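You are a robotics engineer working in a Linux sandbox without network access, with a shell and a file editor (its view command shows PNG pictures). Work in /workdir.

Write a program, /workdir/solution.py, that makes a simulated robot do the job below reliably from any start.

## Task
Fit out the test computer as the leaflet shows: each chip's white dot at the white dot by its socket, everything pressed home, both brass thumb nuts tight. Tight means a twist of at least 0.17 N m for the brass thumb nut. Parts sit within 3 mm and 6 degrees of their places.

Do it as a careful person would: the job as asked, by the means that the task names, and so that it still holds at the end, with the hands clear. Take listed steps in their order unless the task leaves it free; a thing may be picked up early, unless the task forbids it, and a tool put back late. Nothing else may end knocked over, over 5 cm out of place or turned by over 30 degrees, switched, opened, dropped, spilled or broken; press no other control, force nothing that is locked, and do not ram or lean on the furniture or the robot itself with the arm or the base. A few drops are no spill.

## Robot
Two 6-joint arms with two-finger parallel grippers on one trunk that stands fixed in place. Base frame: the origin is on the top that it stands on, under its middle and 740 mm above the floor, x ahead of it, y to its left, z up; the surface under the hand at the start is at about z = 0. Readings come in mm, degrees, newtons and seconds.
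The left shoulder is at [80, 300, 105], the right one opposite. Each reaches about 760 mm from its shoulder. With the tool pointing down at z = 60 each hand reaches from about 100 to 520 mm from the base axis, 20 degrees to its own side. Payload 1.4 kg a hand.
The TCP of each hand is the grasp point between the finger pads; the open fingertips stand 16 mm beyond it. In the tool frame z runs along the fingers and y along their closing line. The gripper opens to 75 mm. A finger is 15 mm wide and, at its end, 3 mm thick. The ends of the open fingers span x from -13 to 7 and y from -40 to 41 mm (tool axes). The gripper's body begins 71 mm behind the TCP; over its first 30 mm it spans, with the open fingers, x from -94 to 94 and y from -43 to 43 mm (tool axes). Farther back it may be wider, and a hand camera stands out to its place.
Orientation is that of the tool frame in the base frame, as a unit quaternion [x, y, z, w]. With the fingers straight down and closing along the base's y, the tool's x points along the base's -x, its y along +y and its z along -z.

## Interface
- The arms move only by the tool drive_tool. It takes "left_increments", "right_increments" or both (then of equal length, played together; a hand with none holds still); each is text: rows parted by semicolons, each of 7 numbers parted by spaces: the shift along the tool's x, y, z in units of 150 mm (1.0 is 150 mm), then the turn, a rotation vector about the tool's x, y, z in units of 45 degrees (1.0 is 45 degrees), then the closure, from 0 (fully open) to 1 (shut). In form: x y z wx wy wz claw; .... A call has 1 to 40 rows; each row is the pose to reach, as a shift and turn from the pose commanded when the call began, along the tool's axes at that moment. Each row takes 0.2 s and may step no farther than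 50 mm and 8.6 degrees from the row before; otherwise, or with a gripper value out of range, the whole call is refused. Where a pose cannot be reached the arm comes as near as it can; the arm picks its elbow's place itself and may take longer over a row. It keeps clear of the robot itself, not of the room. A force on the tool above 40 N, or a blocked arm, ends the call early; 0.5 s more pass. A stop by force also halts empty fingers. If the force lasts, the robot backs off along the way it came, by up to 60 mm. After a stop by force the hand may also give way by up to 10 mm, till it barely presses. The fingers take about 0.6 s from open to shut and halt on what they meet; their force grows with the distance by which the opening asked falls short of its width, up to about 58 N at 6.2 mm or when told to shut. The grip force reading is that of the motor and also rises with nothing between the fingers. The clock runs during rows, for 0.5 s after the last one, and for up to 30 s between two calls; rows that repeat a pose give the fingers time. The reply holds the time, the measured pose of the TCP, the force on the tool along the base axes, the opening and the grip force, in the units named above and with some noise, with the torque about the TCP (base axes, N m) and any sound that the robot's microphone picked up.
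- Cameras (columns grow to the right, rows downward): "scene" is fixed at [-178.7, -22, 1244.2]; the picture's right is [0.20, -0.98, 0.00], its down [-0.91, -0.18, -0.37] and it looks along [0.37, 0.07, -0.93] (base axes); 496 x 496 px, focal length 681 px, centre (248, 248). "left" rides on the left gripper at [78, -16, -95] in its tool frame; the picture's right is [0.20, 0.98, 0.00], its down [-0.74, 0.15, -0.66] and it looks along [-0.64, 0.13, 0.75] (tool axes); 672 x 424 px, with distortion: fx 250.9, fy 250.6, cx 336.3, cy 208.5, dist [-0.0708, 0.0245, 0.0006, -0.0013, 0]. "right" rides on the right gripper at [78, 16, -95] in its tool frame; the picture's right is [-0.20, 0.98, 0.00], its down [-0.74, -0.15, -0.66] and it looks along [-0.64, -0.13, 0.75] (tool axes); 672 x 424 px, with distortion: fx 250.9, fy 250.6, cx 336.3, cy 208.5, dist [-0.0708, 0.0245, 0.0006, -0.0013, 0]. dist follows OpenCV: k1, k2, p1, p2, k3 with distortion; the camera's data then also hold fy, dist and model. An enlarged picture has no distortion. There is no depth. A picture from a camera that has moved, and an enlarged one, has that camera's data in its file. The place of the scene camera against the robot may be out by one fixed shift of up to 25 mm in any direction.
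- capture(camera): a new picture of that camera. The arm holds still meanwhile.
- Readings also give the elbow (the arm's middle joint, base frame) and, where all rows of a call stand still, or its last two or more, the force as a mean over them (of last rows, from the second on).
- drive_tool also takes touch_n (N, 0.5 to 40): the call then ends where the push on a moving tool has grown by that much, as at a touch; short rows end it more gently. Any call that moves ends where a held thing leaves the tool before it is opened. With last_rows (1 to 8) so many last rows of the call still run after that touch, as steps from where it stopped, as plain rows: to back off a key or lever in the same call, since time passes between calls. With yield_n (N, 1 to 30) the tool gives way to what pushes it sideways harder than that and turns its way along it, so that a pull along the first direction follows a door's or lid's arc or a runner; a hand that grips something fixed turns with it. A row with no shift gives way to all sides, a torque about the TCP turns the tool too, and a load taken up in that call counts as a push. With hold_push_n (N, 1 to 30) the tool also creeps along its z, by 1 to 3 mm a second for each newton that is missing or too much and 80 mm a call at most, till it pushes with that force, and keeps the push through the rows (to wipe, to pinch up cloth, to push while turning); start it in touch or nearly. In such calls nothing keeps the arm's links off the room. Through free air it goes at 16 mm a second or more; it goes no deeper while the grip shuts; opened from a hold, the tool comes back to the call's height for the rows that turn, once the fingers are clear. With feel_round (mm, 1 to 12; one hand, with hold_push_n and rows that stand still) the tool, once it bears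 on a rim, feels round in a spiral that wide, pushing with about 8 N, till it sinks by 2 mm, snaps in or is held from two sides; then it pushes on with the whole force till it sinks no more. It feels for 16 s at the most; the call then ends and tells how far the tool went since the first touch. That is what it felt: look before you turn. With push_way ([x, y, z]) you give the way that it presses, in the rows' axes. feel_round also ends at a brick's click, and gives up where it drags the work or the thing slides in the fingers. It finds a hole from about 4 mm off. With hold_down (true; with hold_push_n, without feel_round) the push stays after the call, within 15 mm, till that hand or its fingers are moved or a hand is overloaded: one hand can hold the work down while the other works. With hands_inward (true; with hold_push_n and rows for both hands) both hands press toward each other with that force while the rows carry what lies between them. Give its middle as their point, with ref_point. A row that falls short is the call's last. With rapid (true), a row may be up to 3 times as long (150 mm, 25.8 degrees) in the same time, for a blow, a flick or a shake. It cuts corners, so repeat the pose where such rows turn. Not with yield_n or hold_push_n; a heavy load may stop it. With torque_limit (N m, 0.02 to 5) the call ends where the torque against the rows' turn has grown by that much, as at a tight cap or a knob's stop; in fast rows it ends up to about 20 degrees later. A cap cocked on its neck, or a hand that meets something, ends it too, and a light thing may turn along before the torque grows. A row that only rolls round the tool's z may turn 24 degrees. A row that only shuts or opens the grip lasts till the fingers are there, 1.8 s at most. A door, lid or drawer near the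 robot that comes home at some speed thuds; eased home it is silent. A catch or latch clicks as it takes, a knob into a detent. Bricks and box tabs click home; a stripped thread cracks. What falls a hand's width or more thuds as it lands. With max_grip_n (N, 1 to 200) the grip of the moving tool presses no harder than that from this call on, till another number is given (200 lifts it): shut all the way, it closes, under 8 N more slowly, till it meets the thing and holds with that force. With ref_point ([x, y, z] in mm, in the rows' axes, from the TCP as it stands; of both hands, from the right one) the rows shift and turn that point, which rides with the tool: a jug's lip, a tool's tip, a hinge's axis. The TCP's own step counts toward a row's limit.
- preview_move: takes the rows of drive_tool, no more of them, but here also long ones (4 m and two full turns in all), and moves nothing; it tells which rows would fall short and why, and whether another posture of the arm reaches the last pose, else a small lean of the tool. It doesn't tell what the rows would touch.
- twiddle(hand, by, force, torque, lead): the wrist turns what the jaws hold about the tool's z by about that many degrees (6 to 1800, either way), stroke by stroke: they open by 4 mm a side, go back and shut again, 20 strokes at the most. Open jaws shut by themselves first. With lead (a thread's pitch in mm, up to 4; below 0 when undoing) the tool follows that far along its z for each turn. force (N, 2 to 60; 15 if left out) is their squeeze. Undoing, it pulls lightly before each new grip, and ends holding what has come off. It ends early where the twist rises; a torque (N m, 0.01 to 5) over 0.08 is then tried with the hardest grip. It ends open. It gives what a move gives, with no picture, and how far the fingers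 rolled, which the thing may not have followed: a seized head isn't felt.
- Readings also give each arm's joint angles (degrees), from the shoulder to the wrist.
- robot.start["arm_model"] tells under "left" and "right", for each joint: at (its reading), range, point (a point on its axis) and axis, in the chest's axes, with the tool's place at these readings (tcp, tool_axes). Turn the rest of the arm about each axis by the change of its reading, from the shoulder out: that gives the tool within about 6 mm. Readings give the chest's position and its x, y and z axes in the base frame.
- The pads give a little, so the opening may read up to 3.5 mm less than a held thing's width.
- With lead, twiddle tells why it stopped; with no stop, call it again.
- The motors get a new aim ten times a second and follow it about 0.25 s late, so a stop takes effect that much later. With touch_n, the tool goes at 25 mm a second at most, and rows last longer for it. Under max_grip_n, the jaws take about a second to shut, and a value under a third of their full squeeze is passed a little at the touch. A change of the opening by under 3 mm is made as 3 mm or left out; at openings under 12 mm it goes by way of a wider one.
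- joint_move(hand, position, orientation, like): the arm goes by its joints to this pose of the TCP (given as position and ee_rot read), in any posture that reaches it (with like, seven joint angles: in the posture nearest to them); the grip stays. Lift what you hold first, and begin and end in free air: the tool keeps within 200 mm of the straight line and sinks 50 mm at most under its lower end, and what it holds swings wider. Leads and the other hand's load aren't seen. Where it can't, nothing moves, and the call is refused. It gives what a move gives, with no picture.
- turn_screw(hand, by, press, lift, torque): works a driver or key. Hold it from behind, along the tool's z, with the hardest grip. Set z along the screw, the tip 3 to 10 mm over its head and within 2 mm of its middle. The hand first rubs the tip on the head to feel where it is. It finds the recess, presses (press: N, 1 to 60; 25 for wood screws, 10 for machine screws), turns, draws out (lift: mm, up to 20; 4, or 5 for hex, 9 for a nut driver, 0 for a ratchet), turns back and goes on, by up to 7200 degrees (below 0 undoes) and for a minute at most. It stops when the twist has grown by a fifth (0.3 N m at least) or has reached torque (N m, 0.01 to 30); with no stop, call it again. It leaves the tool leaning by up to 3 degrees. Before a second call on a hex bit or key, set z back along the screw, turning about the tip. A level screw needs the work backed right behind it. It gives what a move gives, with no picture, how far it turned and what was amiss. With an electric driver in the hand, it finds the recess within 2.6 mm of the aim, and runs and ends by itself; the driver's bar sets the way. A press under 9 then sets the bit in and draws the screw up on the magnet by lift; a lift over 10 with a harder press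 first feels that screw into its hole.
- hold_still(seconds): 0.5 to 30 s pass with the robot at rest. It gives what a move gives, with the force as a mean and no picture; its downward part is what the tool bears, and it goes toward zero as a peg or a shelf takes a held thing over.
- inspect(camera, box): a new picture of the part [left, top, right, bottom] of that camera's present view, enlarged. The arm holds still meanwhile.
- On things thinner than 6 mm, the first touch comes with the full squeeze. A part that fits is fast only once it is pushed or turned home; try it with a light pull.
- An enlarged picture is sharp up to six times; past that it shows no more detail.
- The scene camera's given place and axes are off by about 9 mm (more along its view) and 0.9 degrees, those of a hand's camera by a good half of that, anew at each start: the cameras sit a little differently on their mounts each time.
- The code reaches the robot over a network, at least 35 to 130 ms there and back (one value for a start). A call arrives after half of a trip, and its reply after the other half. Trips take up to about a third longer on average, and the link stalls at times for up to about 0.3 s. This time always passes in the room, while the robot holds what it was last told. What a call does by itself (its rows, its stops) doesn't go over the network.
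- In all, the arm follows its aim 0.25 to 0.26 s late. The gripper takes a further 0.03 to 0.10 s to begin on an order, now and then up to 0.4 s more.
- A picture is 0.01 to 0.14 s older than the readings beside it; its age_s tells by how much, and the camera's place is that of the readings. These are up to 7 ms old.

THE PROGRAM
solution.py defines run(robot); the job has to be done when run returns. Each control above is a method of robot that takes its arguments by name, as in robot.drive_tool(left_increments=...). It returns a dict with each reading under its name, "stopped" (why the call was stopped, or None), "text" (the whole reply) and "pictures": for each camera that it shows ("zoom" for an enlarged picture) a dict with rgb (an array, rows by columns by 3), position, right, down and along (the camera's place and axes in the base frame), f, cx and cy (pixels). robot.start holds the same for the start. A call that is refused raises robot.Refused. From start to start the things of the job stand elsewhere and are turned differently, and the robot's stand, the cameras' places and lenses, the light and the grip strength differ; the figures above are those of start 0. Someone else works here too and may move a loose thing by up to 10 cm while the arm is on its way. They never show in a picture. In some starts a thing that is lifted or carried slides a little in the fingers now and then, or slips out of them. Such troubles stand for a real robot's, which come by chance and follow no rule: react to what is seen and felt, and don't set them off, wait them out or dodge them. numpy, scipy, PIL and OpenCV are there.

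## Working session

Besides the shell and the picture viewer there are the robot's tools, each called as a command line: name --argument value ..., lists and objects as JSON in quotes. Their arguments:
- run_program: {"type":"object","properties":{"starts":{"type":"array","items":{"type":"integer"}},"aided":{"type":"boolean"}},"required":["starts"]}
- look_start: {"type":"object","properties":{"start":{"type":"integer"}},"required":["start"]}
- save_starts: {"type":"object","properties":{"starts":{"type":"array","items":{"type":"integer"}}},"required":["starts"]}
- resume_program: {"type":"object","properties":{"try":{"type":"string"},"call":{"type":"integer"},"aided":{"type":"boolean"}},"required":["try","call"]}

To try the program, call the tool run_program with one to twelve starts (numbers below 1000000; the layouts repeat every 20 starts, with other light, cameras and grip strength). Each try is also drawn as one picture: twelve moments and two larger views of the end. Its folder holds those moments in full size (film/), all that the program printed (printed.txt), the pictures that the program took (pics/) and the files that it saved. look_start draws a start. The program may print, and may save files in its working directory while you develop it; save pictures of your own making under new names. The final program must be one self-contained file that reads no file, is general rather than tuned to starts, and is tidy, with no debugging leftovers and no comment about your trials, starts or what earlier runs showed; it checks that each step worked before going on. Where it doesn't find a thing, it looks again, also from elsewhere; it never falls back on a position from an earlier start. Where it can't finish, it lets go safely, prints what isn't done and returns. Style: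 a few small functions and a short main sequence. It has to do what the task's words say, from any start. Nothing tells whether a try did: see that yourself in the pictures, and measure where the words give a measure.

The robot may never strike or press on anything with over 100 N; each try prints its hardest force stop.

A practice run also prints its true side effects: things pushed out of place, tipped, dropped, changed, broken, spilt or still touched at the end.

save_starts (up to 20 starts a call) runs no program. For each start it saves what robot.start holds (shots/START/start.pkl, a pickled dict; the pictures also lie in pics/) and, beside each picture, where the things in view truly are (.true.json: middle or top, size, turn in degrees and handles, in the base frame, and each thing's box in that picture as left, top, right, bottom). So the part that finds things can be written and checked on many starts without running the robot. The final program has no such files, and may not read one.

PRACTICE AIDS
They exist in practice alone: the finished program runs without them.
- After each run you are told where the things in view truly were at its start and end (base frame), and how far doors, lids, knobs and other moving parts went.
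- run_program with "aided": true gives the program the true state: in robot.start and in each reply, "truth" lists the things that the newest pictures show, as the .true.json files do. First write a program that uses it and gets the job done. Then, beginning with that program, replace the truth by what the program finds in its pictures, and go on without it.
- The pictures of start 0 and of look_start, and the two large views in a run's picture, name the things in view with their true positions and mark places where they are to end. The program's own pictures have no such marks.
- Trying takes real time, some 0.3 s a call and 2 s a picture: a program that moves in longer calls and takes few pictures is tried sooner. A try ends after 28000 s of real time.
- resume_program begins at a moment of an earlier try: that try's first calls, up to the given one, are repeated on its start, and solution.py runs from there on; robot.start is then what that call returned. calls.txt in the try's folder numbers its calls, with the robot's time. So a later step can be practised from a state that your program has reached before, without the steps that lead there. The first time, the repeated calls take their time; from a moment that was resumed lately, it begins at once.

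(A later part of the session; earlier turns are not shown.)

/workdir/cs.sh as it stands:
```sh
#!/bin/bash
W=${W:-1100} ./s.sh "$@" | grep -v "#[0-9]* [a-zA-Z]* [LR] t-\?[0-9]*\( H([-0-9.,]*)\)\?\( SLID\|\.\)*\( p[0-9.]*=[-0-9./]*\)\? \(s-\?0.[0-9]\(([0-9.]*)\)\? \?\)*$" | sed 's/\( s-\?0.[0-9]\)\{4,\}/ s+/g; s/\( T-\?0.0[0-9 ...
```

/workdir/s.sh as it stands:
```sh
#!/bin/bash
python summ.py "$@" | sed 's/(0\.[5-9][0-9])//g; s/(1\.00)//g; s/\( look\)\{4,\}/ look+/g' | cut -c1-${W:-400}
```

View /workdir/v/a.png

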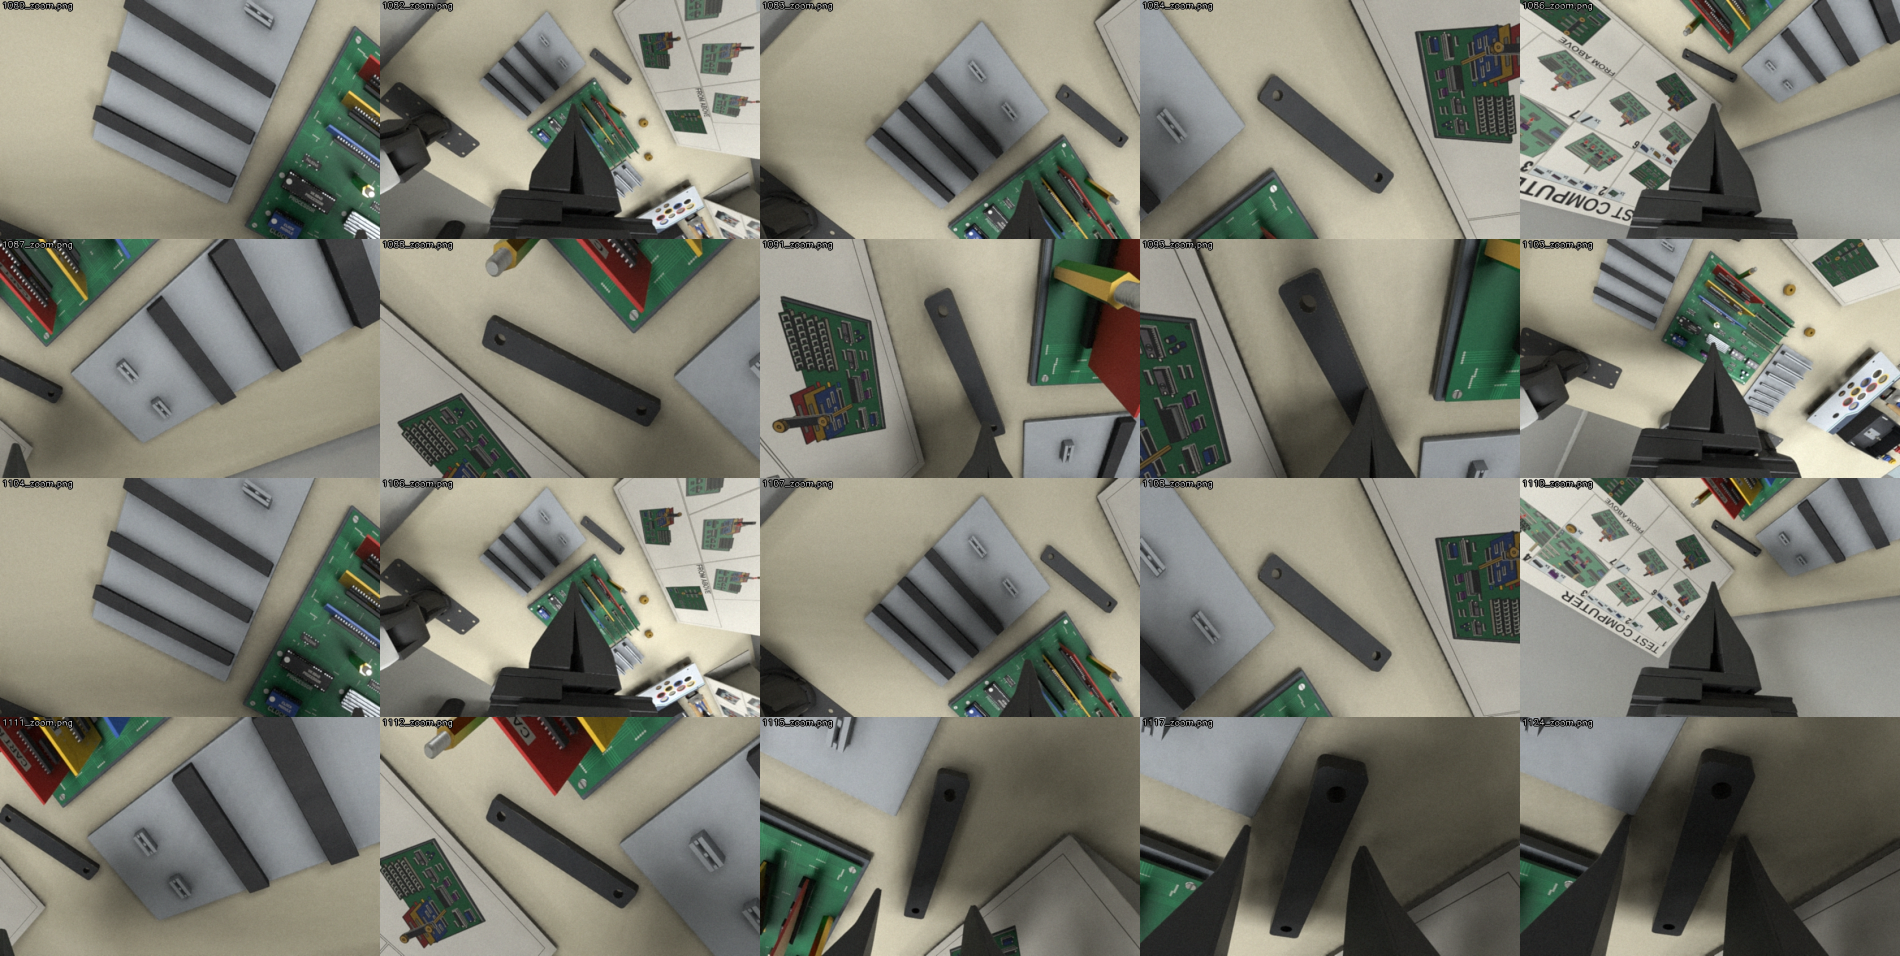

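```bash
cd /workdir && cp old/sol_full.py solution.py && cat src/e_plan.py src/d_arm.py
```

```text
# ---------------------------------------------------------------- keeping clear

MARGINS = np.array([1, 4, 12, 42])
MAP_CORNER, MAP_SIZE = np.array([-300, -700]), (1100, 1700)
TUCKED = (-20, 85, 70)
PARKED = np.array([0, *TUCKED, 90, 0.0])
SHOWING, WATCHING = np.array([42, 15, 70, 80, 90, 0.0]), np.array([-45, -20, 85, 78, 90, 0.0])    # for the left arm to show, the right to watch
TIP_SKIN = {side: skin(finger(side)[:1], 2) for side in (-1, 1)}
FINGER_SKIN = {side: skin([(np.concatenate([corners for corners, _ in finger(side)[1:]]), BLACK)], 7) for side in (-1, 1)}
BODY_SKIN = skin(PALM + WRIST, 8)
# The left hand's core and one of its fingers, as the robot itself keeps them off its bases and arms.
CORE_SKIN = skin([box(71, -19, -117, -84, 27, 8, BLACK), box(-46, 0, -90, -74, 82, 63, BLACK)], 20)
JAW_SKIN = skin([box(-42, 8, -67, -51, 83, 15, BLACK), box(-18, 1.5, -27, -8, 32, 3, BLACK)], 20)


class Relief:
    """The height of whatever stands on the table, widened by each of the margins."""

    def __init__(self, things):
        solids = [carry(thing.pose, corners) for thing in things for corners in thing.shape.corners]
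        heights = np.zeros(MAP_SIZE, np.float32)
        for corners in sorted(solids, key=lambda corners: corners[:, 2].max()):
            outline = cv2.convexHull(np.rint(16 * (corners[:, :2] - MAP_CORNER)[:, ::-1]).astype(np.int32))
            cv2.fillConvexPoly(heights, outline, corners[:, 2].max(), shift=4)
        self.maps = np.array([cv2.dilate(heights, np.ones((2 * m - 1,) * 2, np.uint8)) + m - 1 for m in MARGINS])

    def intrusion(self, points, level):
        """How deep the deepest of each set of points lies within the margin of that level."""
        x, y = np.moveaxis(np.clip(np.rint(points[..., :2] - MAP_CORNER).astype(int), 0, np.subtract(MAP_SIZE, 1)), -1, 0)
        return np.maximum(self.maps[level, x, y] - points[..., 2], 0).max(-1)


def distance(points, a, b):
    """From the nearest of each set of points to the line from a to b."""
    share = np.clip(((points - a) * (b - a)).sum(-1) / ((b - a) ** 2).sum(-1), 0, 1)
    return norm(points - a - share[..., None] * (b - a), axis=-1).min(-1)


def placed(tools, points):
    return points @ tools[:, :3, :3].transpose(0, 2, 1) + tools[:, None, :3, 3]


def elbow_room(arm, joints, opening):
    """For each set of true joint angles: by how much the hand stays off the bases and its own upper arm, truly and as read."""
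    jaw, both = JAW_SKIN + (0, opening / 2, 0), np.r_[joints, joints - arm.offsets]
    hand = placed(arm.forward(both), np.r_[CORE_SKIN, jaw, jaw * (1, -1, 1)] * (1, np.sign(arm.foot.imag), 1))
    ground = arm.foot + 22 * np.exp(-1j * np.radians(both[:, :1]))
    shoulder = np.stack([ground.real, ground.imag, np.full(ground.shape, SHOULDER[1])], -1)
    room = [norm(np.maximum(abs(abs(hand) - (58, 300, 0)) - (39, 102, 61), 0), axis=2).min(1) - 7,
            norm(hand - shoulder, axis=2).min(1) - 54, distance(hand, shoulder, arm.links(both)[0][:, None]) - 38]
    return np.reshape(room, (6, -1)).min(0)


def intrusion(arm, joints, relief, opening, load=None, wide=False):
    """For each set of true joint angles: how deep hand, load or arm reach into the relief, or into the room
    that is kept round this arm and round the other one, which is parked. Fingertips and load count five times."""
    tools, (elbow, wrist, centre, motor) = arm.forward(joints), arm.links(joints)
    tips, rest = (np.concatenate([part[side] + (0, side * opening / 2, 0) for side in (-1, 1)]) for part in (TIP_SKIN, FINGER_SKIN))
    fine, hand = placed(tools, tips if load is None else np.r_[tips, load]), placed(tools, np.r_[rest, BODY_SKIN])
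    bones = np.stack([elbow + (0, 33, 0), *np.linspace(elbow, wrist, 5), centre, motor], 1)
    depths = [5 * relief.intrusion(fine, np.where(wide, 2, 0)[..., None]), relief.intrusion(hand, np.where(wide, 2, 1)[..., None]),
              relief.intrusion(bones, 3), np.where(wide, 12, 1) - elbow_room(arm, joints, opening)]
    other = np.array([*[(arm.foot.real, arm.foot.imag, z) for z in (0, SHOULDER[1])], *arm.links(PARKED)[:3],
                      *carry(arm.forward(PARKED), [(40, 0, -100), (0, 0, 0)])]) * (1, -1, 1)
    for a, b in zip(other, other[1:]):
        depths += [78 - distance(hand[:, ::12], a, b), 120 - distance(bones, a, b)]
    return np.max(depths, 0)


def lifted(arm, tools, height):
    """Tool poses raised by this height; close to the arm's base they also draw away from it, between the fingers."""
    out, along = (tools[..., :3, 3] - (arm.foot.real, arm.foot.imag, 0)) * (1, 1, 0), np.cross(tools[..., :3, 1], (0, 0, 1))
    radius, moved = norm(out, axis=-1), np.array(tools)
    moved[..., :3, 3] += height * (along * ((along * out).sum(-1) / radius * np.clip((150 - radius) / 40, 0, 1))[..., None] + (0, 0, 1))
    return moved


def above(arm, joints, height):
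    """The posture that lifts the tool by this height, as nearly as the joints allow."""
    higher = arm.inverse(lifted(arm, arm.forward(joints), height))
    higher = np.where(np.isnan(higher).any(-1, keepdims=True), joints - (0, height / 8, 0, 0, 0, 0), higher)
    return np.clip(higher, arm.limits[:, 0] + arm.offsets + 2, arm.limits[:, 1] + arm.offsets - 2)


def detours(arm, joints):
    """Ways out from a posture, each a list of stops: straight up, then folded back, swung aside or tucked in high."""
    ways = []
    for higher in [joints] + [above(arm, joints, height) for height in (25, 60, 110)]:
        ways += [[higher], [higher, higher - (0, 12, 0, 0, 0, 0)], [higher, np.r_[joints[0], TUCKED, joints[4:]]]]
    aside = [[higher, higher + (swing, 0, 0, 0, 0, 0), np.r_[joints[0] + swing, TUCKED, joints[4:]]] for swing in (-25, 25)]
    return ways + aside + [[higher, np.r_[joints[0], TUCKED, 90, 0]]]


def route(arm, goal, relief, load=None):
    """Stops, as true joint angles, on a clear way to the goal."""
    start, opening = arm.joints + arm.offsets, max(arm.width, arm.opening)
    ends = arm.forward(np.array([start, goal]))[:, :3, 3]

    @functools.cache
    def fault(a, b):
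        joints = np.linspace(a, b, int(abs(np.subtract(b, a) * (1, 1, 1, 0.6, 0.5, 0.4)).max() / 1.5) + 2)
        away = norm(arm.forward(joints)[:, None, :3, 3] - ends, axis=2).min(1)
        near = np.minimum(intrusion(arm, joints, relief, opening, load, away > 45), 4)[away > 6].sum()
        return near and near / 20 + np.minimum(intrusion(arm, joints, relief, opening, load), 4)[away > 6].sum()

    ways = [[start, *out, *back[::-1], goal] for out in detours(arm, start) for back in detours(arm, goal)]
    least, best = 8 + 8 * min(intrusion(arm, start[None], relief, arm.width, load)[0], 4), None
    for way in sorted(ways, key=lambda way: abs(np.diff(way, axis=0))[:, :4].max(1).sum()):
        legs = [(tuple(a), tuple(b)) for a, b in zip(way, way[1:]) if abs(b - a).max() > 1e-6]
        if all(total < least for total in itertools.accumulate(fault(*leg) for leg in legs)):
            least, best = sum(fault(*leg) for leg in legs), [np.array(b) for _, b in legs]
            if least == 0:
                break
    if best is None:
        raise Trouble("there is no clear way")
    return best or [goal]


def viewpoints(arm, target, distances, relief):
    """True joint angles from which the camera sees the target above the fingers, and its lines of sight."""
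    sight, tools = arm.mount[:3, :3] @ (0, -0.243, 0.97), []
    for bearing, dip, bank, reach in itertools.product(range(0, 360, 20), (40, 55, 70, 85), (-20, 0, 20), distances):
        tool = flat(0, 0, 0, bearing) @ pose(turn=(bank, 0, 0)) @ pose(turn=(0, 180 + dip - 63, 0))
        tool[:3, 3] = target - tool[:3, :3] @ (arm.mount[:3, 3] + reach * sight)
        tools.append(tool)
    joints = arm.inverse(np.array(tools))
    rows = np.flatnonzero(arm.slack(joints) > 4)
    rows = rows[intrusion(arm, joints[rows], relief, OPENING, wide=True) == 0] if len(rows) else rows
    return joints[rows], np.array(tools)[rows, :3, :3] @ sight


def back_off(arm, height):
    arm.drive(arm.sweep([above(arm, arm.inverse(arm.told), height)], 4))


# ---------------------------------------------------------------- the arms

class Trouble(Exception):
    """A step did not work."""


class Lost(Trouble):
    """A thing is not where it was thought to be."""

    def __init__(self, thing):
        super().__init__(f"the {thing.kind.name if isinstance(thing, Part) else 'board, tray or rack'} is not where it was")
        self.thing = thing


SHOULDER, UPPER_ARM, FOREARM, ELBOW_BEND, WRIST_DROP, HAND = (20, 105), 264.0, 252.3, 13.72, 73.9, (44.05, 0, 166.1)
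JOINTS = [0, 1, 3, 4, 5, 6]
OPENING = 75.0
FRICTION = np.array([0.17, 0.33, 0.25, 0.25, 0.3, 0.2])
STIFFNESS = np.array([85, 85, 85, 10, 10, 10]) * 1e3


def reachable(joints):
    if np.isnan(joints).any():
        raise Trouble("a place is out of reach")
    return joints


class Arm:
    """An arm with its hand camera. Poses that go in and out are true ones, as far as it is calibrated."""

    def __init__(self, robot, side):
        self.robot, self.side = robot, side
        model = robot.start["arm_model"][side]
        self.foot = complex(*model["point"][0][:2])
        self.limits = np.array(model["range"])[JOINTS]
        self.offsets, self.camera_error, self.calibrated = np.zeros(6), np.eye(4), False
        self.opening, self.held, self.held_width = OPENING, None, 0.0
        self.lag, self.tint, self.drift = np.zeros(6), 1.0, np.eye(4)
        self.read(robot.start)
        self.told, self.adrift = self.forward(self.joints), False
        self.lens = Picture(robot.start["pictures"][side])
        self.nominal_mount = inv(self.told) @ self.lens.pose

    def links(self, joints):
        """Elbow, wrist, centre of the hand's joints and the motor beside it, for each set of joint angles."""
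        swing, upper, fore, pitch = np.radians(np.moveaxis(joints, -1, 0)[:4])
        spans = [UPPER_ARM * np.exp(1j * upper), FOREARM * np.exp(1j * (upper + fore - np.radians(ELBOW_BEND))),
                 WRIST_DROP * np.exp(1j * (upper + fore + pitch)), -65j * np.exp(1j * (upper + fore + pitch))]
        plane = SHOULDER[1] + 1j * SHOULDER[0] + np.cumsum(spans, 0)
        ground = self.foot + plane.imag * np.exp(-1j * swing)
        return np.stack([ground.real, ground.imag, plane.real], -1)

    def forward(self, joints):
        q = np.reshape(joints, (-1, 6))
        turn = (Rotation.from_euler("ZY", np.c_[-q[:, 0], q[:, 1:4].sum(1)], degrees=True)
                * Rotation.from_euler("XZ", np.c_[90 - q[:, 4], -q[:, 5]], degrees=True))
        tools = np.tile(np.eye(4), (len(q), 1, 1))
        tools[:, :3, :3], tools[:, :3, 3] = turn.as_matrix(), self.links(q)[2] + turn.apply(HAND)
        return tools.reshape(np.shape(joints)[:-1] + (4, 4))

    def inverse(self, tools):
        """Joint angles for each tool pose; NaN where it is too far away."""
        t = np.reshape(tools, (-1, 4, 4))
        centre = t[:, :3, 3] - t[:, :3, :3] @ HAND
        ground = centre[:, 0] + 1j * centre[:, 1] - self.foot
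        turn = Rotation.from_rotvec(np.outer(-np.angle(ground), (0, 0, 1))) * Rotation.from_matrix(t[:, :3, :3])
        pitch, yaw, roll = turn.as_euler("YXZ").T
        pitch %= 2 * np.pi
        span = centre[:, 2] - SHOULDER[1] + 1j * (abs(ground) - SHOULDER[0]) - WRIST_DROP * np.exp(1j * pitch)
        with np.errstate(invalid="ignore"):
            bend = np.arccos((abs(span) ** 2 - UPPER_ARM ** 2 - FOREARM ** 2) / (2 * UPPER_ARM * FOREARM))
            upper = np.angle(span / (UPPER_ARM + FOREARM * np.exp(1j * bend)))
        q = np.degrees([-np.angle(ground), upper, bend, pitch - upper - bend, -yaw, -roll]).T
        return (q + (0, 0, ELBOW_BEND, -ELBOW_BEND, 90, 0)).reshape(np.shape(tools)[:-2] + (6,))

    def slack(self, joints):
        """Degrees left to the nearest limit, for true joint angles."""
        read = joints - self.offsets
        left = np.minimum(read - self.limits[:, 0], self.limits[:, 1] - read).min(-1)
        return np.nan_to_num(np.minimum(left, joints[..., 2] - 2 * ELBOW_BEND), nan=-90)

    @property
    def tool(self):
        return self.drift @ self.forward(self.joints + self.offsets)

    def aim(self, tool):
        """What the motors read when the tool truly has this pose, near the present one."""
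        return reachable(self.inverse(inv(self.drift) @ tool)) - self.offsets

    @property
    def mount(self):
        return self.nominal_mount @ self.camera_error

    def read(self, reply):
        tool = pose(reply[f"{self.side}_position"], Rotation.from_quat(reply[f"{self.side}_ee_rot"]).as_rotvec(degrees=True))
        self.joints, self.width = self.inverse(tool), reply[f"{self.side}_grip_width"]
        self.force, self.reply = np.array(reply[f"{self.side}_force"]), reply
        self.twist = reply[f"{self.side}_wrist_torque"][2]

    def drive(self, path, **options):
        """Plays a path of joint angles, as the motors read them. Tells whether it ran to its end."""
        tools = self.forward(np.array(path))
        for first in range(0, len(tools), 40):
            steps = inv(self.told) @ tools[first:first + 40]
            rows = [np.r_[step[:3, 3] / 150, turn_of(step) / 45, 1 - self.opening / OPENING] for step in steps]
            text = ";".join(" ".join(f"{value:.5f}" for value in row) for row in rows)
            self.read(self.robot.drive_tool(**{f"{self.side}_increments": text}, **options))
            stopped = self.reply["stopped"] or "out of reach" in self.reply["text"]
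            self.told = self.forward(self.joints) if self.reply["stopped"] else self.told @ steps[-1]
            if stopped or self.adrift:
                self.anchor()
            if self.held and self.width < 0.7 * self.held_width - 0.35:
                part, self.held = self.held, None
                part.pose = self.tool @ part.in_hand
                raise Lost(part)
            if stopped:
                return False
        return True

    def anchor(self):
        """After a move that fell short, the command is not known exactly: it is set anew, to where the arm is."""
        tool, self.adrift = self.forward(self.joints), True
        position, orientation, like = (self.reply[f"{self.side}_{name}"] for name in ("position", "ee_rot", "joint angles"))
        with contextlib.suppress(self.robot.Refused):
            self.read(self.robot.joint_move(hand=self.side, position=position, orientation=orientation, like=like))
            self.told, self.adrift = tool, False

    def sweep(self, stops, stride=35.0):
        """Rows that go by the joints from the present command through these stops, with a pause at each."""
        path = [self.inverse(self.told)]
        for stop in stops:
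            for count in itertools.count(1):
                rows = np.linspace(path[-1], stop, count + 1)
                tools = self.forward(rows)
                turns = Rotation.from_matrix((inv(tools[:-1]) @ tools[1:])[:, :3, :3]).magnitude()
                if norm(np.diff(tools[:, :3, 3], axis=0), axis=1).max() < stride and np.degrees(turns.max()) < 7.5:
                    break
            path += [*rows[1:], stop]
        return path[1:]

    def slide(self, shift, stride=4.0):
        """Moves the command in a straight line by this shift."""
        count = int(norm(shift) / stride) + 1
        line = [pose(np.multiply(shift, k / count)) @ self.told for k in [*range(1, count + 1), count]]
        return self.drive(reachable(self.inverse(line)))

    def strain(self, joints, force, point):
        """By how much each joint has to be told beyond its place to push down with this force at this point of the tool."""
        heights = (self.forward(joints + self.offsets + np.r_[np.zeros((1, 6)), 1e-3 * np.eye(6)]) @ np.r_[point, 1])[:, 2]
        return np.degrees(np.degrees((heights[0] - heights[1:]) / 1e-3) * force / STIFFNESS)

    def follow(self, tools, force=0):
        """Goes through these poses, which lie near the present one and near each other, bearing down with this force."""
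        stops = [stop + self.lag + self.strain(stop, force, (0, 0, 10)) for stop in self.aim(np.array(tools))]
        return self.drive(self.sweep(stops[:1], 4) + [*stops[1:], stops[-1]])

    def press(self, force, point):
        """Pushes straight down at this point of the tool, and eases off again."""
        rest, strain = self.inverse(self.told), self.strain(self.joints, force - max(self.force[2] - 8, 0), point)
        beyond = norm(gap(self.told, self.forward(rest + strain))[:3])
        self.drive(self.sweep([rest + strain * 200 / max(beyond, 200)], 4))
        self.drive(self.sweep([rest], 10))

    def grip(self, opening, force=200):
        self.opening = float(np.clip(opening, 0, OPENING))
        self.drive([self.inverse(self.told)] * 6, max_grip_n=force)

    def settle(self, tool, points=((0, 0, 16),), within=0.6, tries=5, rise=5):
        """Comes down onto a pose, again and again till these points of the tool are within so much of their places.

        Each joint always arrives from the same side, so that its friction can be made up for."""
        goal = self.aim(tool)
        lifted = self.aim(raised(tool, rise)) - goal
        side = np.where(lifted > (0.05, 0.2, 0.05, 0.05, 0.05, 0.05), 1, -1)
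        run_up = side * np.maximum(abs(lifted), 2 * FRICTION + (0.2, 0.6, 0.4, 0.3, 0.2, 0.2))
        for attempt in range(tries):
            aim = goal + self.lag - side * FRICTION
            if not self.drive(self.sweep([aim + run_up]) + [aim + run_up * share for share in (0.6, 0.3, 0.1, 0, 0)]):
                raise Trouble("the hand met something")
            self.lag = np.clip(self.lag + 0.6 * (goal - self.joints), -1.5, 1.5)
            miss = carry(self.tool, points) - carry(tool, points)
            if norm(miss * (1, 1, 0.4), axis=1).max() < within * (1 + 0.1 * attempt):
                return

    def view(self, box):
        """An enlarged picture of this box of the camera's view."""
        picture = Picture(self.robot.inspect(camera=self.side, box=box)["pictures"]["zoom"], self.tint)
        picture.pose = self.tool @ self.mount
        return picture

    def look(self, points):
        self.lens.pose = self.tool @ self.mount
        return self.view(self.lens.frame(points))

    def glance(self, joints, points):
        """An enlarged picture of these points from a posture nearby, to which the way is clear."""
        rest = self.inverse(self.told)
        self.drive(self.sweep([joints - self.offsets]))
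        picture = self.look(points)
        self.drive(self.sweep([rest]))
        return picture

    def fingers(self, tool):
        return [Thing(FINGERS[side], tool @ flat(0, side * max(self.width, 0) / 2)) for side in (-1, 1)]

    def tip_height(self, tool):
        return carry(tool, list(itertools.product((7, -5), (-self.width / 2, self.width / 2), (16,))))[:, 2].min()

    def hand(self, picture):
        tool = picture.pose @ inv(self.mount)
        return self.fingers(tool) + [Thing(PALM_SHAPE, tool)]
```

run_program --starts '[93]' --aided true

```text
start 93: the program ran to its end; ended at 2298 s after 1114 calls; force stops 0; side effects: none; picture: runs/074_start93/film.png
truly, at the start (base frame, mm): card clamp bar middle [467.0, 111.0, 4.0], turned 20.0 degrees; processor chip middle [244.0, 211.0, 16.0], turned -86.0 degrees; video chip middle [331.0, 257.0, 16.0], turned 94.0 degrees; test rom chip middle [239.0, 284.0, 16.0], turned 94.0 degrees; test rom chip middle [285.0, 280.0, 16.0], turned -86.0 degrees; clock chip middle [289.0, 212.0, 18.0], turned -86.0 degrees; heat sink middle [474.0, 253.0, 6.0], turned -95.0 degrees; blade fuse middle [256.0, 391.0, 3.0], turned -31.0 degrees; blade fuse middle [164.0, 208.0, 3.0], turned -29.0 degrees; memory module middle [159.0, -190.0, 20.0], turned -86.0 degrees; memory module middle [187.0, -188.0, 20.0], turned -86.0 degrees; memory module middle [215.0, -186.0, 20.0], turned -86.0 degrees; memory module middle [242.0, -184.0, 20.0], turned -86.0 degrees; blue plug-in card middle [312.0, -179.0, 41.0], turned -86.0 degrees; yellow plug-in card middle [346.0, -177.0, 41.0], turned -86.0 degrees; red plug-in card middle [278.0, -181.0, 41.0], turned -86.0 degrees
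truly, at the end (base frame, mm): card clamp bar middle [362.0, 85.0, 90.0], turned 90.0 degrees; processor chip middle [277.0, 118.0, 20.0], turned -90.0 degrees; video chip middle [277.0, 46.0, 20.0], turned -90.0 degrees; test rom chip middle [277.0, -67.0, 20.0], turned -90.0 degrees; test rom chip middle [277.0, -16.0, 20.0], turned -90.0 degrees; clock chip middle [237.0, 122.0, 23.0], turned -90.0 degrees; heat sink middle [277.0, 46.0, 29.0], turned 90.0 degrees; blade fuse middle [239.0, 14.0, 27.0], turned -90.0 degrees; blade fuse middle [239.0, 56.0, 27.0], turned -90.0 degrees; memory module middle [328.0, -38.0, 29.0], turned -90.0 degrees; memory module middle [352.0, -38.0, 29.0], turned -90.0 degrees; memory module middle [376.0, -38.0, 29.0], turned -90.0 degrees; memory module middle [400.0, -38.0, 29.0], turned -90.0 degrees; blue plug-in card middle [334.0, 85.0, 52.0], turned -90.0 degrees; yellow plug-in card middle [360.0, 85.0, 52.0], turned -90.0 degrees; red plug-in card middle [386.0, 85.0, 52.0], turned -90.0 degrees
steps done 18
calls 1114 robot s 2298 real 1255 (in calls 1089) cpu 169
```

```bash
cd /workdir; W=1500 ./cs.sh '074_*'; grep -n "STEP" runs/074_start93/log.txt | tail -5; cat lg.py
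```

```text
== 074_start93
99 #0 proce L t15..... s1.3 s0.7
311 #5 fuse L t-0 D(0.5,1.3) H(-0.2,0.1,0.3) stood-107 H(0.1,-0.8,-1.4) stood-48 H(-1.3,-0.1,-3.0) stood-3 H(0.1,-0.2,0.8) SLID... p20=-0.2/5.9 s0.3
390 #6 fuse L(relay) t-38 D(0.2,2.0) D(0.1,0.3) L t-0 D(-1.6,-0.9) H(-0.3,-0.1,-0.9)? stood-88 H(-0.4,-1.6,-3.1) stood-31 H(-2.2,-0.0,-8.4) stood-8 H(-0.0,0.0,-0.7) SLID.. p20=0.3/5.5 s-0.0
488 #7 heat L t-0 D(-0.9,-0.5).... s-0.6
840 #16 thumb L t-20 D(-0.2,1.8) H(-1.4,1.3,-1.4)..... p-4=6.1 strokeleft..21 s6.2 s5.8 s5.4 s4.9 s4.5 s4.1 s3.7 s3.3 s2.8 s2.5 s1.9 s1.7 s1.2 s0.7 s0.4 T0.25 s0.4 T0.50
992 #17 thumb R t-30 D(-0.5,1.4) H(-2.4,2.6,-1.2)... p-4=5.7 strokeleft..29 s6.4 s5.7 s5.2 s4.3 s3.8 s3.4 s2.7 s2.1 s1.6 s0.9 s0.4 T0.25 s0.4 T0.26
918: 720   1351 STEP 13 yellow card
971: 761   1433 STEP 14 blue card
1020: 801   1511 STEP 15 clamp bar
1069: 840   1585 STEP 16 thumb nut
1172: 992   1961 STEP 17 thumb nut
import sys,re,glob
run=glob.glob('/workdir/runs/'+sys.argv[1])[0]; a,b=int(sys.argv[2]),int(sys.argv[3]); skip=sys.argv[4].split(',') if len(sys.argv)>4 else []
for l in open(run+'/log.txt'):
    w=l.split()
    if w and w[0].isdigit() and a<=int(w[0])<=b and not any(s in l for s in skip):
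        l=re.sub(r'(\d\.\d\d)\d+',r'\1',re.sub(r'\s+',' ',' '.join([w[0]]+w[2:]))).replace('[ ','[').replace('. ',' ').replace('.]',']'); print(l[:200])
```

```bash
cd /workdir && cat src/f_cell.py src/g_survey.py
```

```text
# ---------------------------------------------------------------- the cell

def corners_of(thing, margin=0.0):
    low, high = thing.shape.bounds[:, 0].min(0) - margin, thing.shape.bounds[:, 1].max(0) + margin
    return carry(thing.pose, list(itertools.product(*zip(low, high))))


def within(part, thing, margin):
    """Which points of the part lie in the box round the thing, widened by this margin."""
    points, bounds = carry(inv(thing.pose) @ part.pose, part.kind.skin), thing.shape.bounds
    return np.all((points > bounds[:, 0].min(0) - margin) & (points < bounds[:, 1].max(0) + margin), axis=1)


def table_tint(picture, board):
    """The colour cast of a picture, from the table round the board."""
    around = [(u, v, 0) for u in range(-380, 381, 20) for v in range(-300, 191, 20) if abs(u) > 135 or abs(v) > 115]
    pixels = picture.pixels(carry(board, around))
    colours = picture.sample(pixels[None])[0][picture.holds(pixels)]
    like = likeness(colours, TABLE)
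    tint = np.median(np.exp(colours[like >= np.median(like)]) - DARK, axis=0) / TABLE[:3]
    return tint / tint.mean()


def find_board(picture, others, middle, span, doubt):
    """The board's pose as this picture has it, and the score of that."""
    best = 0.0, None
    for _, place in itertools.islice(spot(picture, BOARD, flat(*middle, 0, -90), span, 4, 30), 3):
        found = fit(picture, [Thing(BOARD, place)], others, doubt, tries=10, enough=0.65)
        best = max(best, (found.score, found.motion @ place), key=lambda pair: pair[0])
        if best[0] > 0.6:
            break
    return best


class Cell:
    """The two arms and all that is known of the things on the table."""

    def __init__(self, robot):
        self.robot, self.arms = robot, [Arm(robot, side) for side in ("left", "right")]
        self.board, self.holders, self.parts, self.sightings = Thing(BOARD, None), [], [], []
        self.searched, self.active, self.setbacks, self.chance = set(), self.arms[0], 0, np.random.default_rng(0)
        self.scene, self.misses, self.dropped = Picture(robot.start["pictures"]["scene"]), [], []

    @property
    def troubles(self):
        """What a step may end with: a failed check, a refused call, or a search or sum that has no result."""
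        return Trouble, self.robot.Refused, ValueError, IndexError

    def things(self, *without):
        return [thing for thing in [self.board, *self.holders, *self.parts] if thing.pose is not None and thing not in without]

    def relief(self, *without):
        """What the arms have to keep clear of, with room for tray and rack as long as they have not been found."""
        fixed = [Thing(ROOM, self.board.pose), Thing(STANDS, np.eye(4))] + [Thing(CLUTTER, self.board.pose)] * (len(self.holders) < 2)
        return Relief(self.things(self.active.held, *without) + fixed)

    def shift(self, thing, motion):
        """Moves a thing on the table, with the parts that are in it, by the level share of this motion."""
        moved = motion @ thing.pose
        motion = flat(*moved[:2, 3], thing.pose[2, 3], heading(motion[:, 0])) @ pose(-thing.pose[:3, 3])
        for part in self.contents(thing):
            part.pose, part.seen_from = motion @ part.pose, None if part.seen_from is None else carry(motion, part.seen_from)
        thing.pose = motion @ thing.pose
        return motion

    def contents(self, thing):
        """The parts that stand in a thing, or lie on or against it."""
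        return [part for part in self.parts if part.holder is thing or (
            part.holder is None and part not in (thing, self.active.held) and within(part, thing, 4).any())]

    def travel(self, arm, joints):
        load = None if arm.held is None else carry(arm.held.in_hand, arm.held.kind.skin)
        stops = route(arm, reachable(joints), self.relief(), load)
        arm.drift = np.eye(4)
        if not arm.drive(arm.sweep([stop - arm.offsets for stop in stops])) or norm(gap(arm.tool, arm.forward(joints))[:3]) > 25:
            raise Trouble("the arm was stopped on its way")

    def try_travel(self, arm, joints):
        with contextlib.suppress(Trouble):
            self.travel(arm, joints)
            return True
        return False

    def look_elsewhere(self, arm, point, along, distances=(200, 260)):
        """Takes the camera to some other place nearby from which it sees this point, if it can along this line."""
        joints, sights = viewpoints(arm, point, distances, self.relief())
        away = norm(joints - arm.joints, axis=1)
        order = np.argsort(away / 100 + 3 * (away < 20) - 2 * abs(sights @ along) + self.chance.random(len(joints)) / 2)
        any(self.try_travel(arm, joints[k]) for k in order[:3])

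    def other(self, arm):
        return self.arms[arm is self.arms[0]]

    def take_up(self, arm):
        """Gets the other arm out of this one's way."""
        self.park(self.other(arm))
        self.active = arm

    def park(self, arm):
        if abs(arm.joints + arm.offsets - PARKED).max() > 6:
            self.travel(arm, PARKED)
        if arm.opening < 55 and not arm.held:
            arm.grip(60)

    def calibrate(self, arm):
        """Looks at the board and the fingers in many postures, and solves for joint offsets and camera mount."""
        self.take_up(arm)
        targets = carry(self.board.pose, [(u, v, PCB) for u, v in ((0, 0), (-60, -30), (60, -30), (40, 40))])
        relief = self.relief()
        views = [viewpoints(arm, target, (190, 250, 330), relief)[0] for target in targets]
        choices, taken, seen = np.concatenate(views), [], 0
        cameras = arm.forward(choices) @ arm.mount
        merit = cameras[:, 2, 3] - 2 * norm(np.cross(cameras[:, :3, 3] - targets[0], cameras[:, :3, :3] @ (0, -0.3, 0.95)), axis=1)
        for _ in range(20):
            taken.append(choices[merit.argmax()])
            merit = norm((choices[:, None] - taken) * (1.5, 1, 1, 1, 1.5, 0.5), axis=2).min(1)
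            if not self.try_travel(arm, taken[-1]):
                continue
            if seen < 4:
                arm.grip((OPENING, 45, 20, 60)[seen])
            if self.sight_board(arm, seen):
                seen += 1
                if seen <= 4:
                    self.sight_fingers(arm)
            if seen >= 9:
                arm.calibrated = True
                return
        raise Trouble(f"the {arm.side} camera does not find the board")

    def sight_board(self, arm, seen):
        picture = arm.look(corners_of(self.board, 10 if seen else 150))
        others = arm.hand(picture) + self.things(self.board)
        if seen:
            doubt = (8, 8, 8, 2, 2, 2) if seen < 4 else (3, 3, 3, 0.8, 0.8, 0.8)
            place = self.board.pose
        else:
            doubt, (_, place) = (3, 3, 3, 1, 1, 1), find_board(picture, others, self.board.pose[:2, 3], 220, (8, 8, 8, 2.5, 2.5, 4))
            if place is None:
                return False
        found = fit(picture, [Thing(BOARD, place)], others, doubt, picture.pose, tries=12, enough=0.65)
        if found.score < 0.5 or found.count < 80:
            return False
        if not seen:
            arm.tint = table_tint(picture, found.motion @ place)
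        self.add_sighting(arm, picture, found, place, (0.7, 0.7, 0.7, 0.2, 0.2, 0.2))
        return True

    def sight_fingers(self, arm):
        picture = arm.look(carry(arm.tool, list(itertools.product((7,), (-50, 50), (20, -35)))))
        *fingers, palm = arm.hand(picture)
        found = fit(picture, fingers, [palm] + self.things(), (4, 4, 4, 0.4, 0.4, 0.4), picture.pose, tries=10)
        if found.score > 0.55:
            self.add_sighting(arm, picture, found, palm.pose @ ROUNDING, (0.1, 0.1, 0.3, 0.02, 0.02, 0.1), False)

    def add_sighting(self, arm, picture, found, place, noise, of_board=True):
        spread = inv(found.weight + 1e-3 * np.eye(6)) + np.diag(np.square(noise))
        seen = inv(picture.pose) @ found.motion @ place
        self.sightings.append((arm, arm.joints, inv(seen), np.linalg.cholesky(inv(spread)).T, of_board))
        self.solve()

    def solve(self):
        """The joint offsets, camera mounts and board pose that suit all sightings best."""
        def misses(values):
            rows = [values[:24] / np.tile([2] * 6 + [4] * 3 + [0.5] * 3, 2)]
            for arm, own in zip(self.arms, values[:24].reshape(2, 12)):
                arm.offsets, arm.camera_error = own[:6], pose(own[6:9], own[9:])
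            self.board.pose = flat(*values[24:26], 0, values[26])
            for arm, joints, seen, weight, of_board in self.sightings:
                place = inv(arm.forward(joints + arm.offsets)) @ self.board.pose if of_board else np.eye(4)
                rows.append(weight @ gap(np.eye(4), inv(arm.mount) @ place @ seen))
            return np.concatenate(rows)

        now = [np.r_[arm.offsets, gap(np.eye(4), arm.camera_error)] for arm in self.arms]
        start = np.r_[now[0], now[1], self.board.pose[:2, 3], heading(self.board.pose[:, 0])]
        misses(least_squares(misses, start, loss="soft_l1", f_scale=2, ftol=1e-4, max_nfev=12).x)


# ---------------------------------------------------------------- finding things

AREA = np.array([(u, v, 0) for u in range(-385, 386, 35) for v in range(-370, 191, 35)])
LOOKOUTS = np.array([(swing, *bend, pitch, yaw, roll) for swing, bend, pitch, yaw, roll in itertools.product(
    range(-140, 141, 20), ((-20, 85), (-15, 120), (0, 90), (15, 90), (25, 60), (35, 60)), (35, 60, 83), (70, 90, 110), (-100, -50, 0, 50, 100))])


def fitted_as(part):
    return FUSE if part.kind is LYING_FUSE else part.kind


def missing(cell):
    """The holders and kinds of parts that are yet to be found."""
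    wanted = Counter(kind for kind, _ in SEATS) - Counter(map(fitted_as, cell.parts))
    return [shape for shape in (TRAY, RACK) if all(holder.shape is not shape for holder in cell.holders)] + list(wanted.elements())


def in_view(arm, cameras, points):
    """For each camera pose and point, from 0 to 1: how well the point shows past the fingers."""
    offsets = points - cameras[:, None, :3, 3]
    x, y, z = np.moveaxis(offsets @ cameras[:, :3, :3], -1, 0)
    distance, (wide, high) = norm(offsets, axis=2), arm.lens.centre / arm.lens.f * 0.9
    shown = (abs(x) < wide * z) & (abs(y) < high * z) & ((y < -0.15 * z) | (abs(x) > 0.8 * z))
    return shown * np.clip((520 - distance) / 120, 0, 1) * np.clip(-offsets[..., 2] / distance / 0.2 - 2.8, 0, 1)


def resting(relief, part, eye):
    """The poses along the line of sight in which a part would rest on what is there, the nearest to this one first."""
    ray = part.pose[:3, 3] - eye
    shifts = np.outer(np.arange(-25, 25, 0.25), ray / -ray[2])
    sunk = np.r_[False, relief.intrusion(carry(part.pose, part.kind.skin) + shifts[1:, None], 0) > 0.3, True]
    return [pose(shift) @ part.pose for shift in sorted(shifts[np.diff(sunk.astype(int)) > 0], key=norm)]


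def alone(relief, part):
    """Whether a part lies on the table, with nothing beside it that it could lean on."""
    return part.pose[2, 3] < 1 and relief.intrusion(carry(raised(part.pose, -part.pose[2, 3]), part.kind.skin), 1) <= MARGINS[1] + 2


def admit(cell, part):
    """Adds a part to the known ones, if such a one is missing and there is room for it."""
    if fitted_as(part) in missing(cell) and all(within(part, other, (0.5, 0.5, -1)).mean() < 0.1 for other in cell.parts):
        log("FOUND", part.kind.name, "stock" if part.holder else "loose", gap(np.eye(4), inv(part.holder.pose) @ part.pose if part.holder else part.pose))
        cell.parts.append(part)


def middle_of(kind):
    return pose(kind.shape.bounds[0].mean(0))


def in_full_view(arm, picture, part):
    pixels = picture.pixels(carry(part.pose, part.kind.skin))
    return np.mean(picture.holds(pixels) & (cast(picture, pixels, arm.hand(picture))[2] < 0)) > 0.93


def fit_holder(cell, arm, holder, doubt):
    picture = arm.look(corners_of(holder, 3 * doubt))
    found = fit(picture, [holder, Thing(COVER[holder.shape], holder.pose)], arm.hand(picture) + cell.things(holder),
                (doubt, doubt, 0.5, 0.3, 0.3, doubt * 0.6), tries=10, enough=0.8)
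    return picture, found


def find_holder(cell, arm, holder, least):
    _, found = fit_holder(cell, arm, holder, 7)
    if found.score > least and found.count > 150:
        cell.shift(holder, found.motion)
        cell.holders.append(holder)


def find_stock(cell, arm, holder, least):
    """Looks for the missing parts in the places that this holder has for them."""
    picture, found = fit_holder(cell, arm, holder, 3)
    if found.score < 0.65 or found.count < 100:
        return
    picture.pose = cell.shift(holder, found.motion) @ inv(found.motion) @ picture.pose
    others, wanted = arm.hand(picture) + cell.things(), missing(cell)
    guesses = [Part(kind, holder.pose @ place, holder) for kind, place in STOCK[holder.shape] if kind in wanted]
    fits = [(fit(picture, [part], others, PLAY[holder.shape]), part) for part in guesses if in_full_view(arm, picture, part)]
    for found, part in sorted(fits, key=lambda pair: -pair[0].score):
        part.pose = found.motion @ part.pose
        if found.score > least and found.count > 40 and right_colour(picture, part, arm.hand(picture) + cell.things()):
            log("score", part.kind.name, found.score, found.count)
            admit(cell, part)


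def fit_loose(cell, arm, picture, part, guesses):
    """Gives the part the pose that fits best, from guesses with their doubt and its frame, either way round.

    Tells the score, and by how much the other way round falls short of it."""
    others, middle, ways = arm.hand(picture) + cell.things(part), middle_of(part.kind), []
    for turn in (0, 180) if part.kind in (LYING_FUSE, *CHIPS) else (0,):
        fits = []
        for guess, doubt, frame in guesses:
            guess = guess @ middle @ flat(0, 0, 0, turn) @ inv(middle)
            found = fit(picture, [Thing(part.shape, guess)], others, doubt, frame, 8, 0.85)
            fits.append((found.score * (found.count > 25), found.motion @ guess))
        ways.append(max(fits, key=lambda pair: pair[0]))
    score, part.pose = max(ways, key=lambda pair: pair[0])
    log("score", part.kind.name, [round(way[0], 2) for way in ways], gap(np.eye(4), part.pose))
    return score * right_colour(picture, part, others), abs(score - (min(way[0] for way in ways) if ways[1:] else 0))


def find_loose(cell, arm, part, least):
    """Looks closely at a place where a part may lie: flat on the table, else on or against another thing."""
    picture, relief, middle = arm.look(corners_of(part, 15)), Relief(cell.things()), middle_of(part.kind)
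    span, part.seen_from = 0.6 * np.ptp(part.kind.skin, axis=0).max() + 15, picture.pose[:3, 3]
    _, part.pose = next(spot(picture, part.shape, part.pose @ flat(*middle[:2, 3]), span, 0.7), (0, part.pose))
    if in_full_view(arm, picture, part):
        guesses = [(guess, (3, 3, 3, *[0.5 if alone(relief, Part(part.kind, guess)) else 12] * 2, 6), guess @ middle)
                   for guess in resting(relief, part, part.seen_from)[:3]]
        if fit_loose(cell, arm, picture, part, guesses)[0] > least - 0.2:
            part.pose = resting(relief, part, part.seen_from)[0]
            admit(cell, part)


def parallax(part, eyes):
    """The sine of the angle between the first line of sight to a part and those from these places."""
    first, rays = part.seen_from - part.pose[:3, 3], eyes - part.pose[:3, 3]
    return norm(np.cross(first, rays), axis=-1) / norm(first) / norm(rays, axis=-1)


def confirm(cell, arm, part, least):
    """A second look at a loose part, from elsewhere, tells how far off along the first line of sight it lies."""
    picture, middle = arm.look(corners_of(part, 15)), part.pose @ middle_of(part.kind)
    if not in_full_view(arm, picture, part):
        return
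    frame = pose(middle[:3, 3], Rotation.align_vectors([part.seen_from - middle[:3, 3]], [(0, 0, 1)])[0].as_rotvec(degrees=True))
    relief = Relief(cell.things(part))
    level = alone(relief, part)
    guess = (part.pose, (4, 4, 2, 0.5, 0.5, 4), middle) if level else (part.pose, (1.5, 1.5, 7, 8, 8, 8), frame)
    score, lead = fit_loose(cell, arm, picture, part, [guess])
    if score < least - 0.25:
        log("DROPPED", part.kind.name)
        cell.parts.remove(part)
        return
    rest = resting(relief, part, picture.pose[:3, 3])[0]
    part.pose = rest if level or abs(part.pose[2, 3] - rest[2, 3]) < 2.5 or part.pose[2, 3] < 0 else part.pose
    part.seen_from = None if lead > 0.1 else picture.pose[:3, 3]
    log("CONFIRMED", part.kind.name, level, gap(np.eye(4), part.pose))


def candidates(cell, arm, picture, shape, turn):
    """Likely places on the table that no known thing accounts for."""
    screens = arm.hand(picture) + [Thing(ROOM, cell.board.pose), Thing(STANDS, np.eye(4))]
    for score, place in itertools.islice(spot(picture, shape, cell.board.pose @ flat(0, -90), 480, 2, turn), 30):
        middle = carry(place, shape.bounds[0].mean(0))
        near = norm(carry(cell.board.pose, AREA) - middle, axis=1).min() < 35 and norm(middle - picture.pose[:3, 3]) < 520
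        _, paint, (seen,) = cast(picture, picture.pixels(middle[None]), screens + cell.things())
        on_top = seen >= len(screens) and score > 0.3 and likeness(np.log(paint[0, :3] + DARK), shape.paints[0]) < 0.3
        if score > 0.15 and near and (seen < 0 or on_top):
            log("candidate", score, middle, seen)
            yield place


def unsure(cell):
    return [part for part in cell.parts if part.seen_from is not None]


def lacking(cell):
    """The known holders that may hold a missing part."""
    return [holder for holder in cell.holders if any(kind in missing(cell) for kind, _ in STOCK[holder.shape])]


def search(cell, arm, least):
    """Looks for all that is missing in the present view; a fit has to have about the least score."""
    picture = arm.view([0, 0, *map(int, arm.lens.size)])
    found = fit(picture, [cell.board], arm.hand(picture) + cell.things(cell.board), (2, 2, 2, 0.7, 0.7, 0.7), picture.pose, 4)
    if found.score > 0.5 and found.count > 60:
        arm.drift, picture.pose = inv(found.motion) @ arm.drift, inv(found.motion) @ picture.pose
    for shape in (RACK, TRAY):
        for place in itertools.islice(candidates(cell, arm, picture, shape, 45), 3 * (shape in missing(cell))):
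            if shape in missing(cell):
                find_holder(cell, arm, Thing(shape, place), least)
    for holder in cell.holders:
        shown = in_view(arm, picture.pose[None], carry(holder.pose, holder.shape.points[::20])).mean()
        if shown > 0.3:
            find_stock(cell, arm, holder, least)
        if shown > 0.7:
            cell.searched.add(holder.shape)
    for part in unsure(cell):
        if in_view(arm, picture.pose[None], part.pose[None, :3, 3]) > 0.7 and parallax(part, picture.pose[:3, 3]) > 0.3:
            confirm(cell, arm, part, least)
    for part in cell.dropped:
        if fitted_as(part) in missing(cell) and in_view(arm, picture.pose[None], part.pose[None, :3, 3]) > 0.7:
            find_loose(cell, arm, Part(part.kind, part.pose), least)
    for kind in (BAR, SINK, NUT, FUSE, *CHIPS * (TRAY in cell.searched)):
        loose = LYING_FUSE if kind is FUSE else kind
        for place in itertools.islice(candidates(cell, arm, picture, loose.shape, 90), 3 * (kind in missing(cell))):
            if kind in missing(cell):
                find_loose(cell, arm, Part(loose, place), least)


def survey(cell, enough, around):
    """Looks over the table from one place after another, first around this point, till enough() holds."""
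    points = carry(cell.board.pose, AREA)
    need = 0.1 + np.exp(-(norm(points - around, axis=1) / 250) ** 2)
    lookouts = list(itertools.product(cell.arms, LOOKOUTS))
    cameras = np.concatenate([arm.forward(LOOKOUTS) @ arm.mount for arm in cell.arms])
    views, eyes, fresh = in_view(cell.arms[0], cameras, points), cameras[:, :3, 3], np.ones(len(cameras))
    for count in range(20):
        if enough() and not unsure(cell):
            return
        focus = sum(0.8 ** count * (norm(points - holder.pose[:3, 3], axis=1) < 100) for holder in lacking(cell))
        merit = views @ (need + focus) * (not enough())
        for part in unsure(cell):
            shown = in_view(cell.arms[0], cameras, corners_of(part, 15)).min(1) * np.clip(parallax(part, eyes) / 0.15 - 2, 0, 1)
            merit += shown * 2000 / norm(eyes - part.pose[:3, 3], axis=1)
        merit *= fresh * np.repeat((1, 0.7) if cell.active.side == "right" else (1, 0.4), len(LOOKOUTS))
        relief = cell.relief()
        best = next(k for k in np.argsort(-merit) if intrusion(lookouts[k][0], lookouts[k][1][None], relief, OPENING, wide=True)[0] == 0)
        arm, joints = lookouts[best]
        fresh *= 1 - np.exp(-(norm(eyes - eyes[best], axis=1) / 30) ** 2)
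        cell.take_up(arm)
        if cell.try_travel(arm, joints):
            log("LOOKOUT", arm.side, joints)
            search(cell, arm, max(0.8 - 0.02 * count, 0.6))
            need *= 1 - 0.75 * views[best]


def fallen(cell, part):
    """A part as it would lie, had it fallen straight down."""
    kind, spot_below = LYING_FUSE if part.kind is FUSE else part.kind, flat(*part.pose[:2, 3], 0, heading(part.pose[:, 0]))
    return Part(kind, raised(spot_below, Relief(cell.things()).intrusion(carry(spot_below, kind.skin), 0)))


def look_for(cell, gone, around):
    """Forgets where a thing was, with all that was in it, and finds whatever is missing."""
    cell.parts = [part for part in cell.parts if gone is None or gone not in (part, part.holder)]
    cell.holders = [holder for holder in cell.holders if holder is not gone]
    cell.dropped = [fallen(cell, gone)] if isinstance(gone, Part) and gone.arm and gone.kind not in (MEMORY, *CARDS) else []
    survey(cell, lambda: not missing(cell), around)
```

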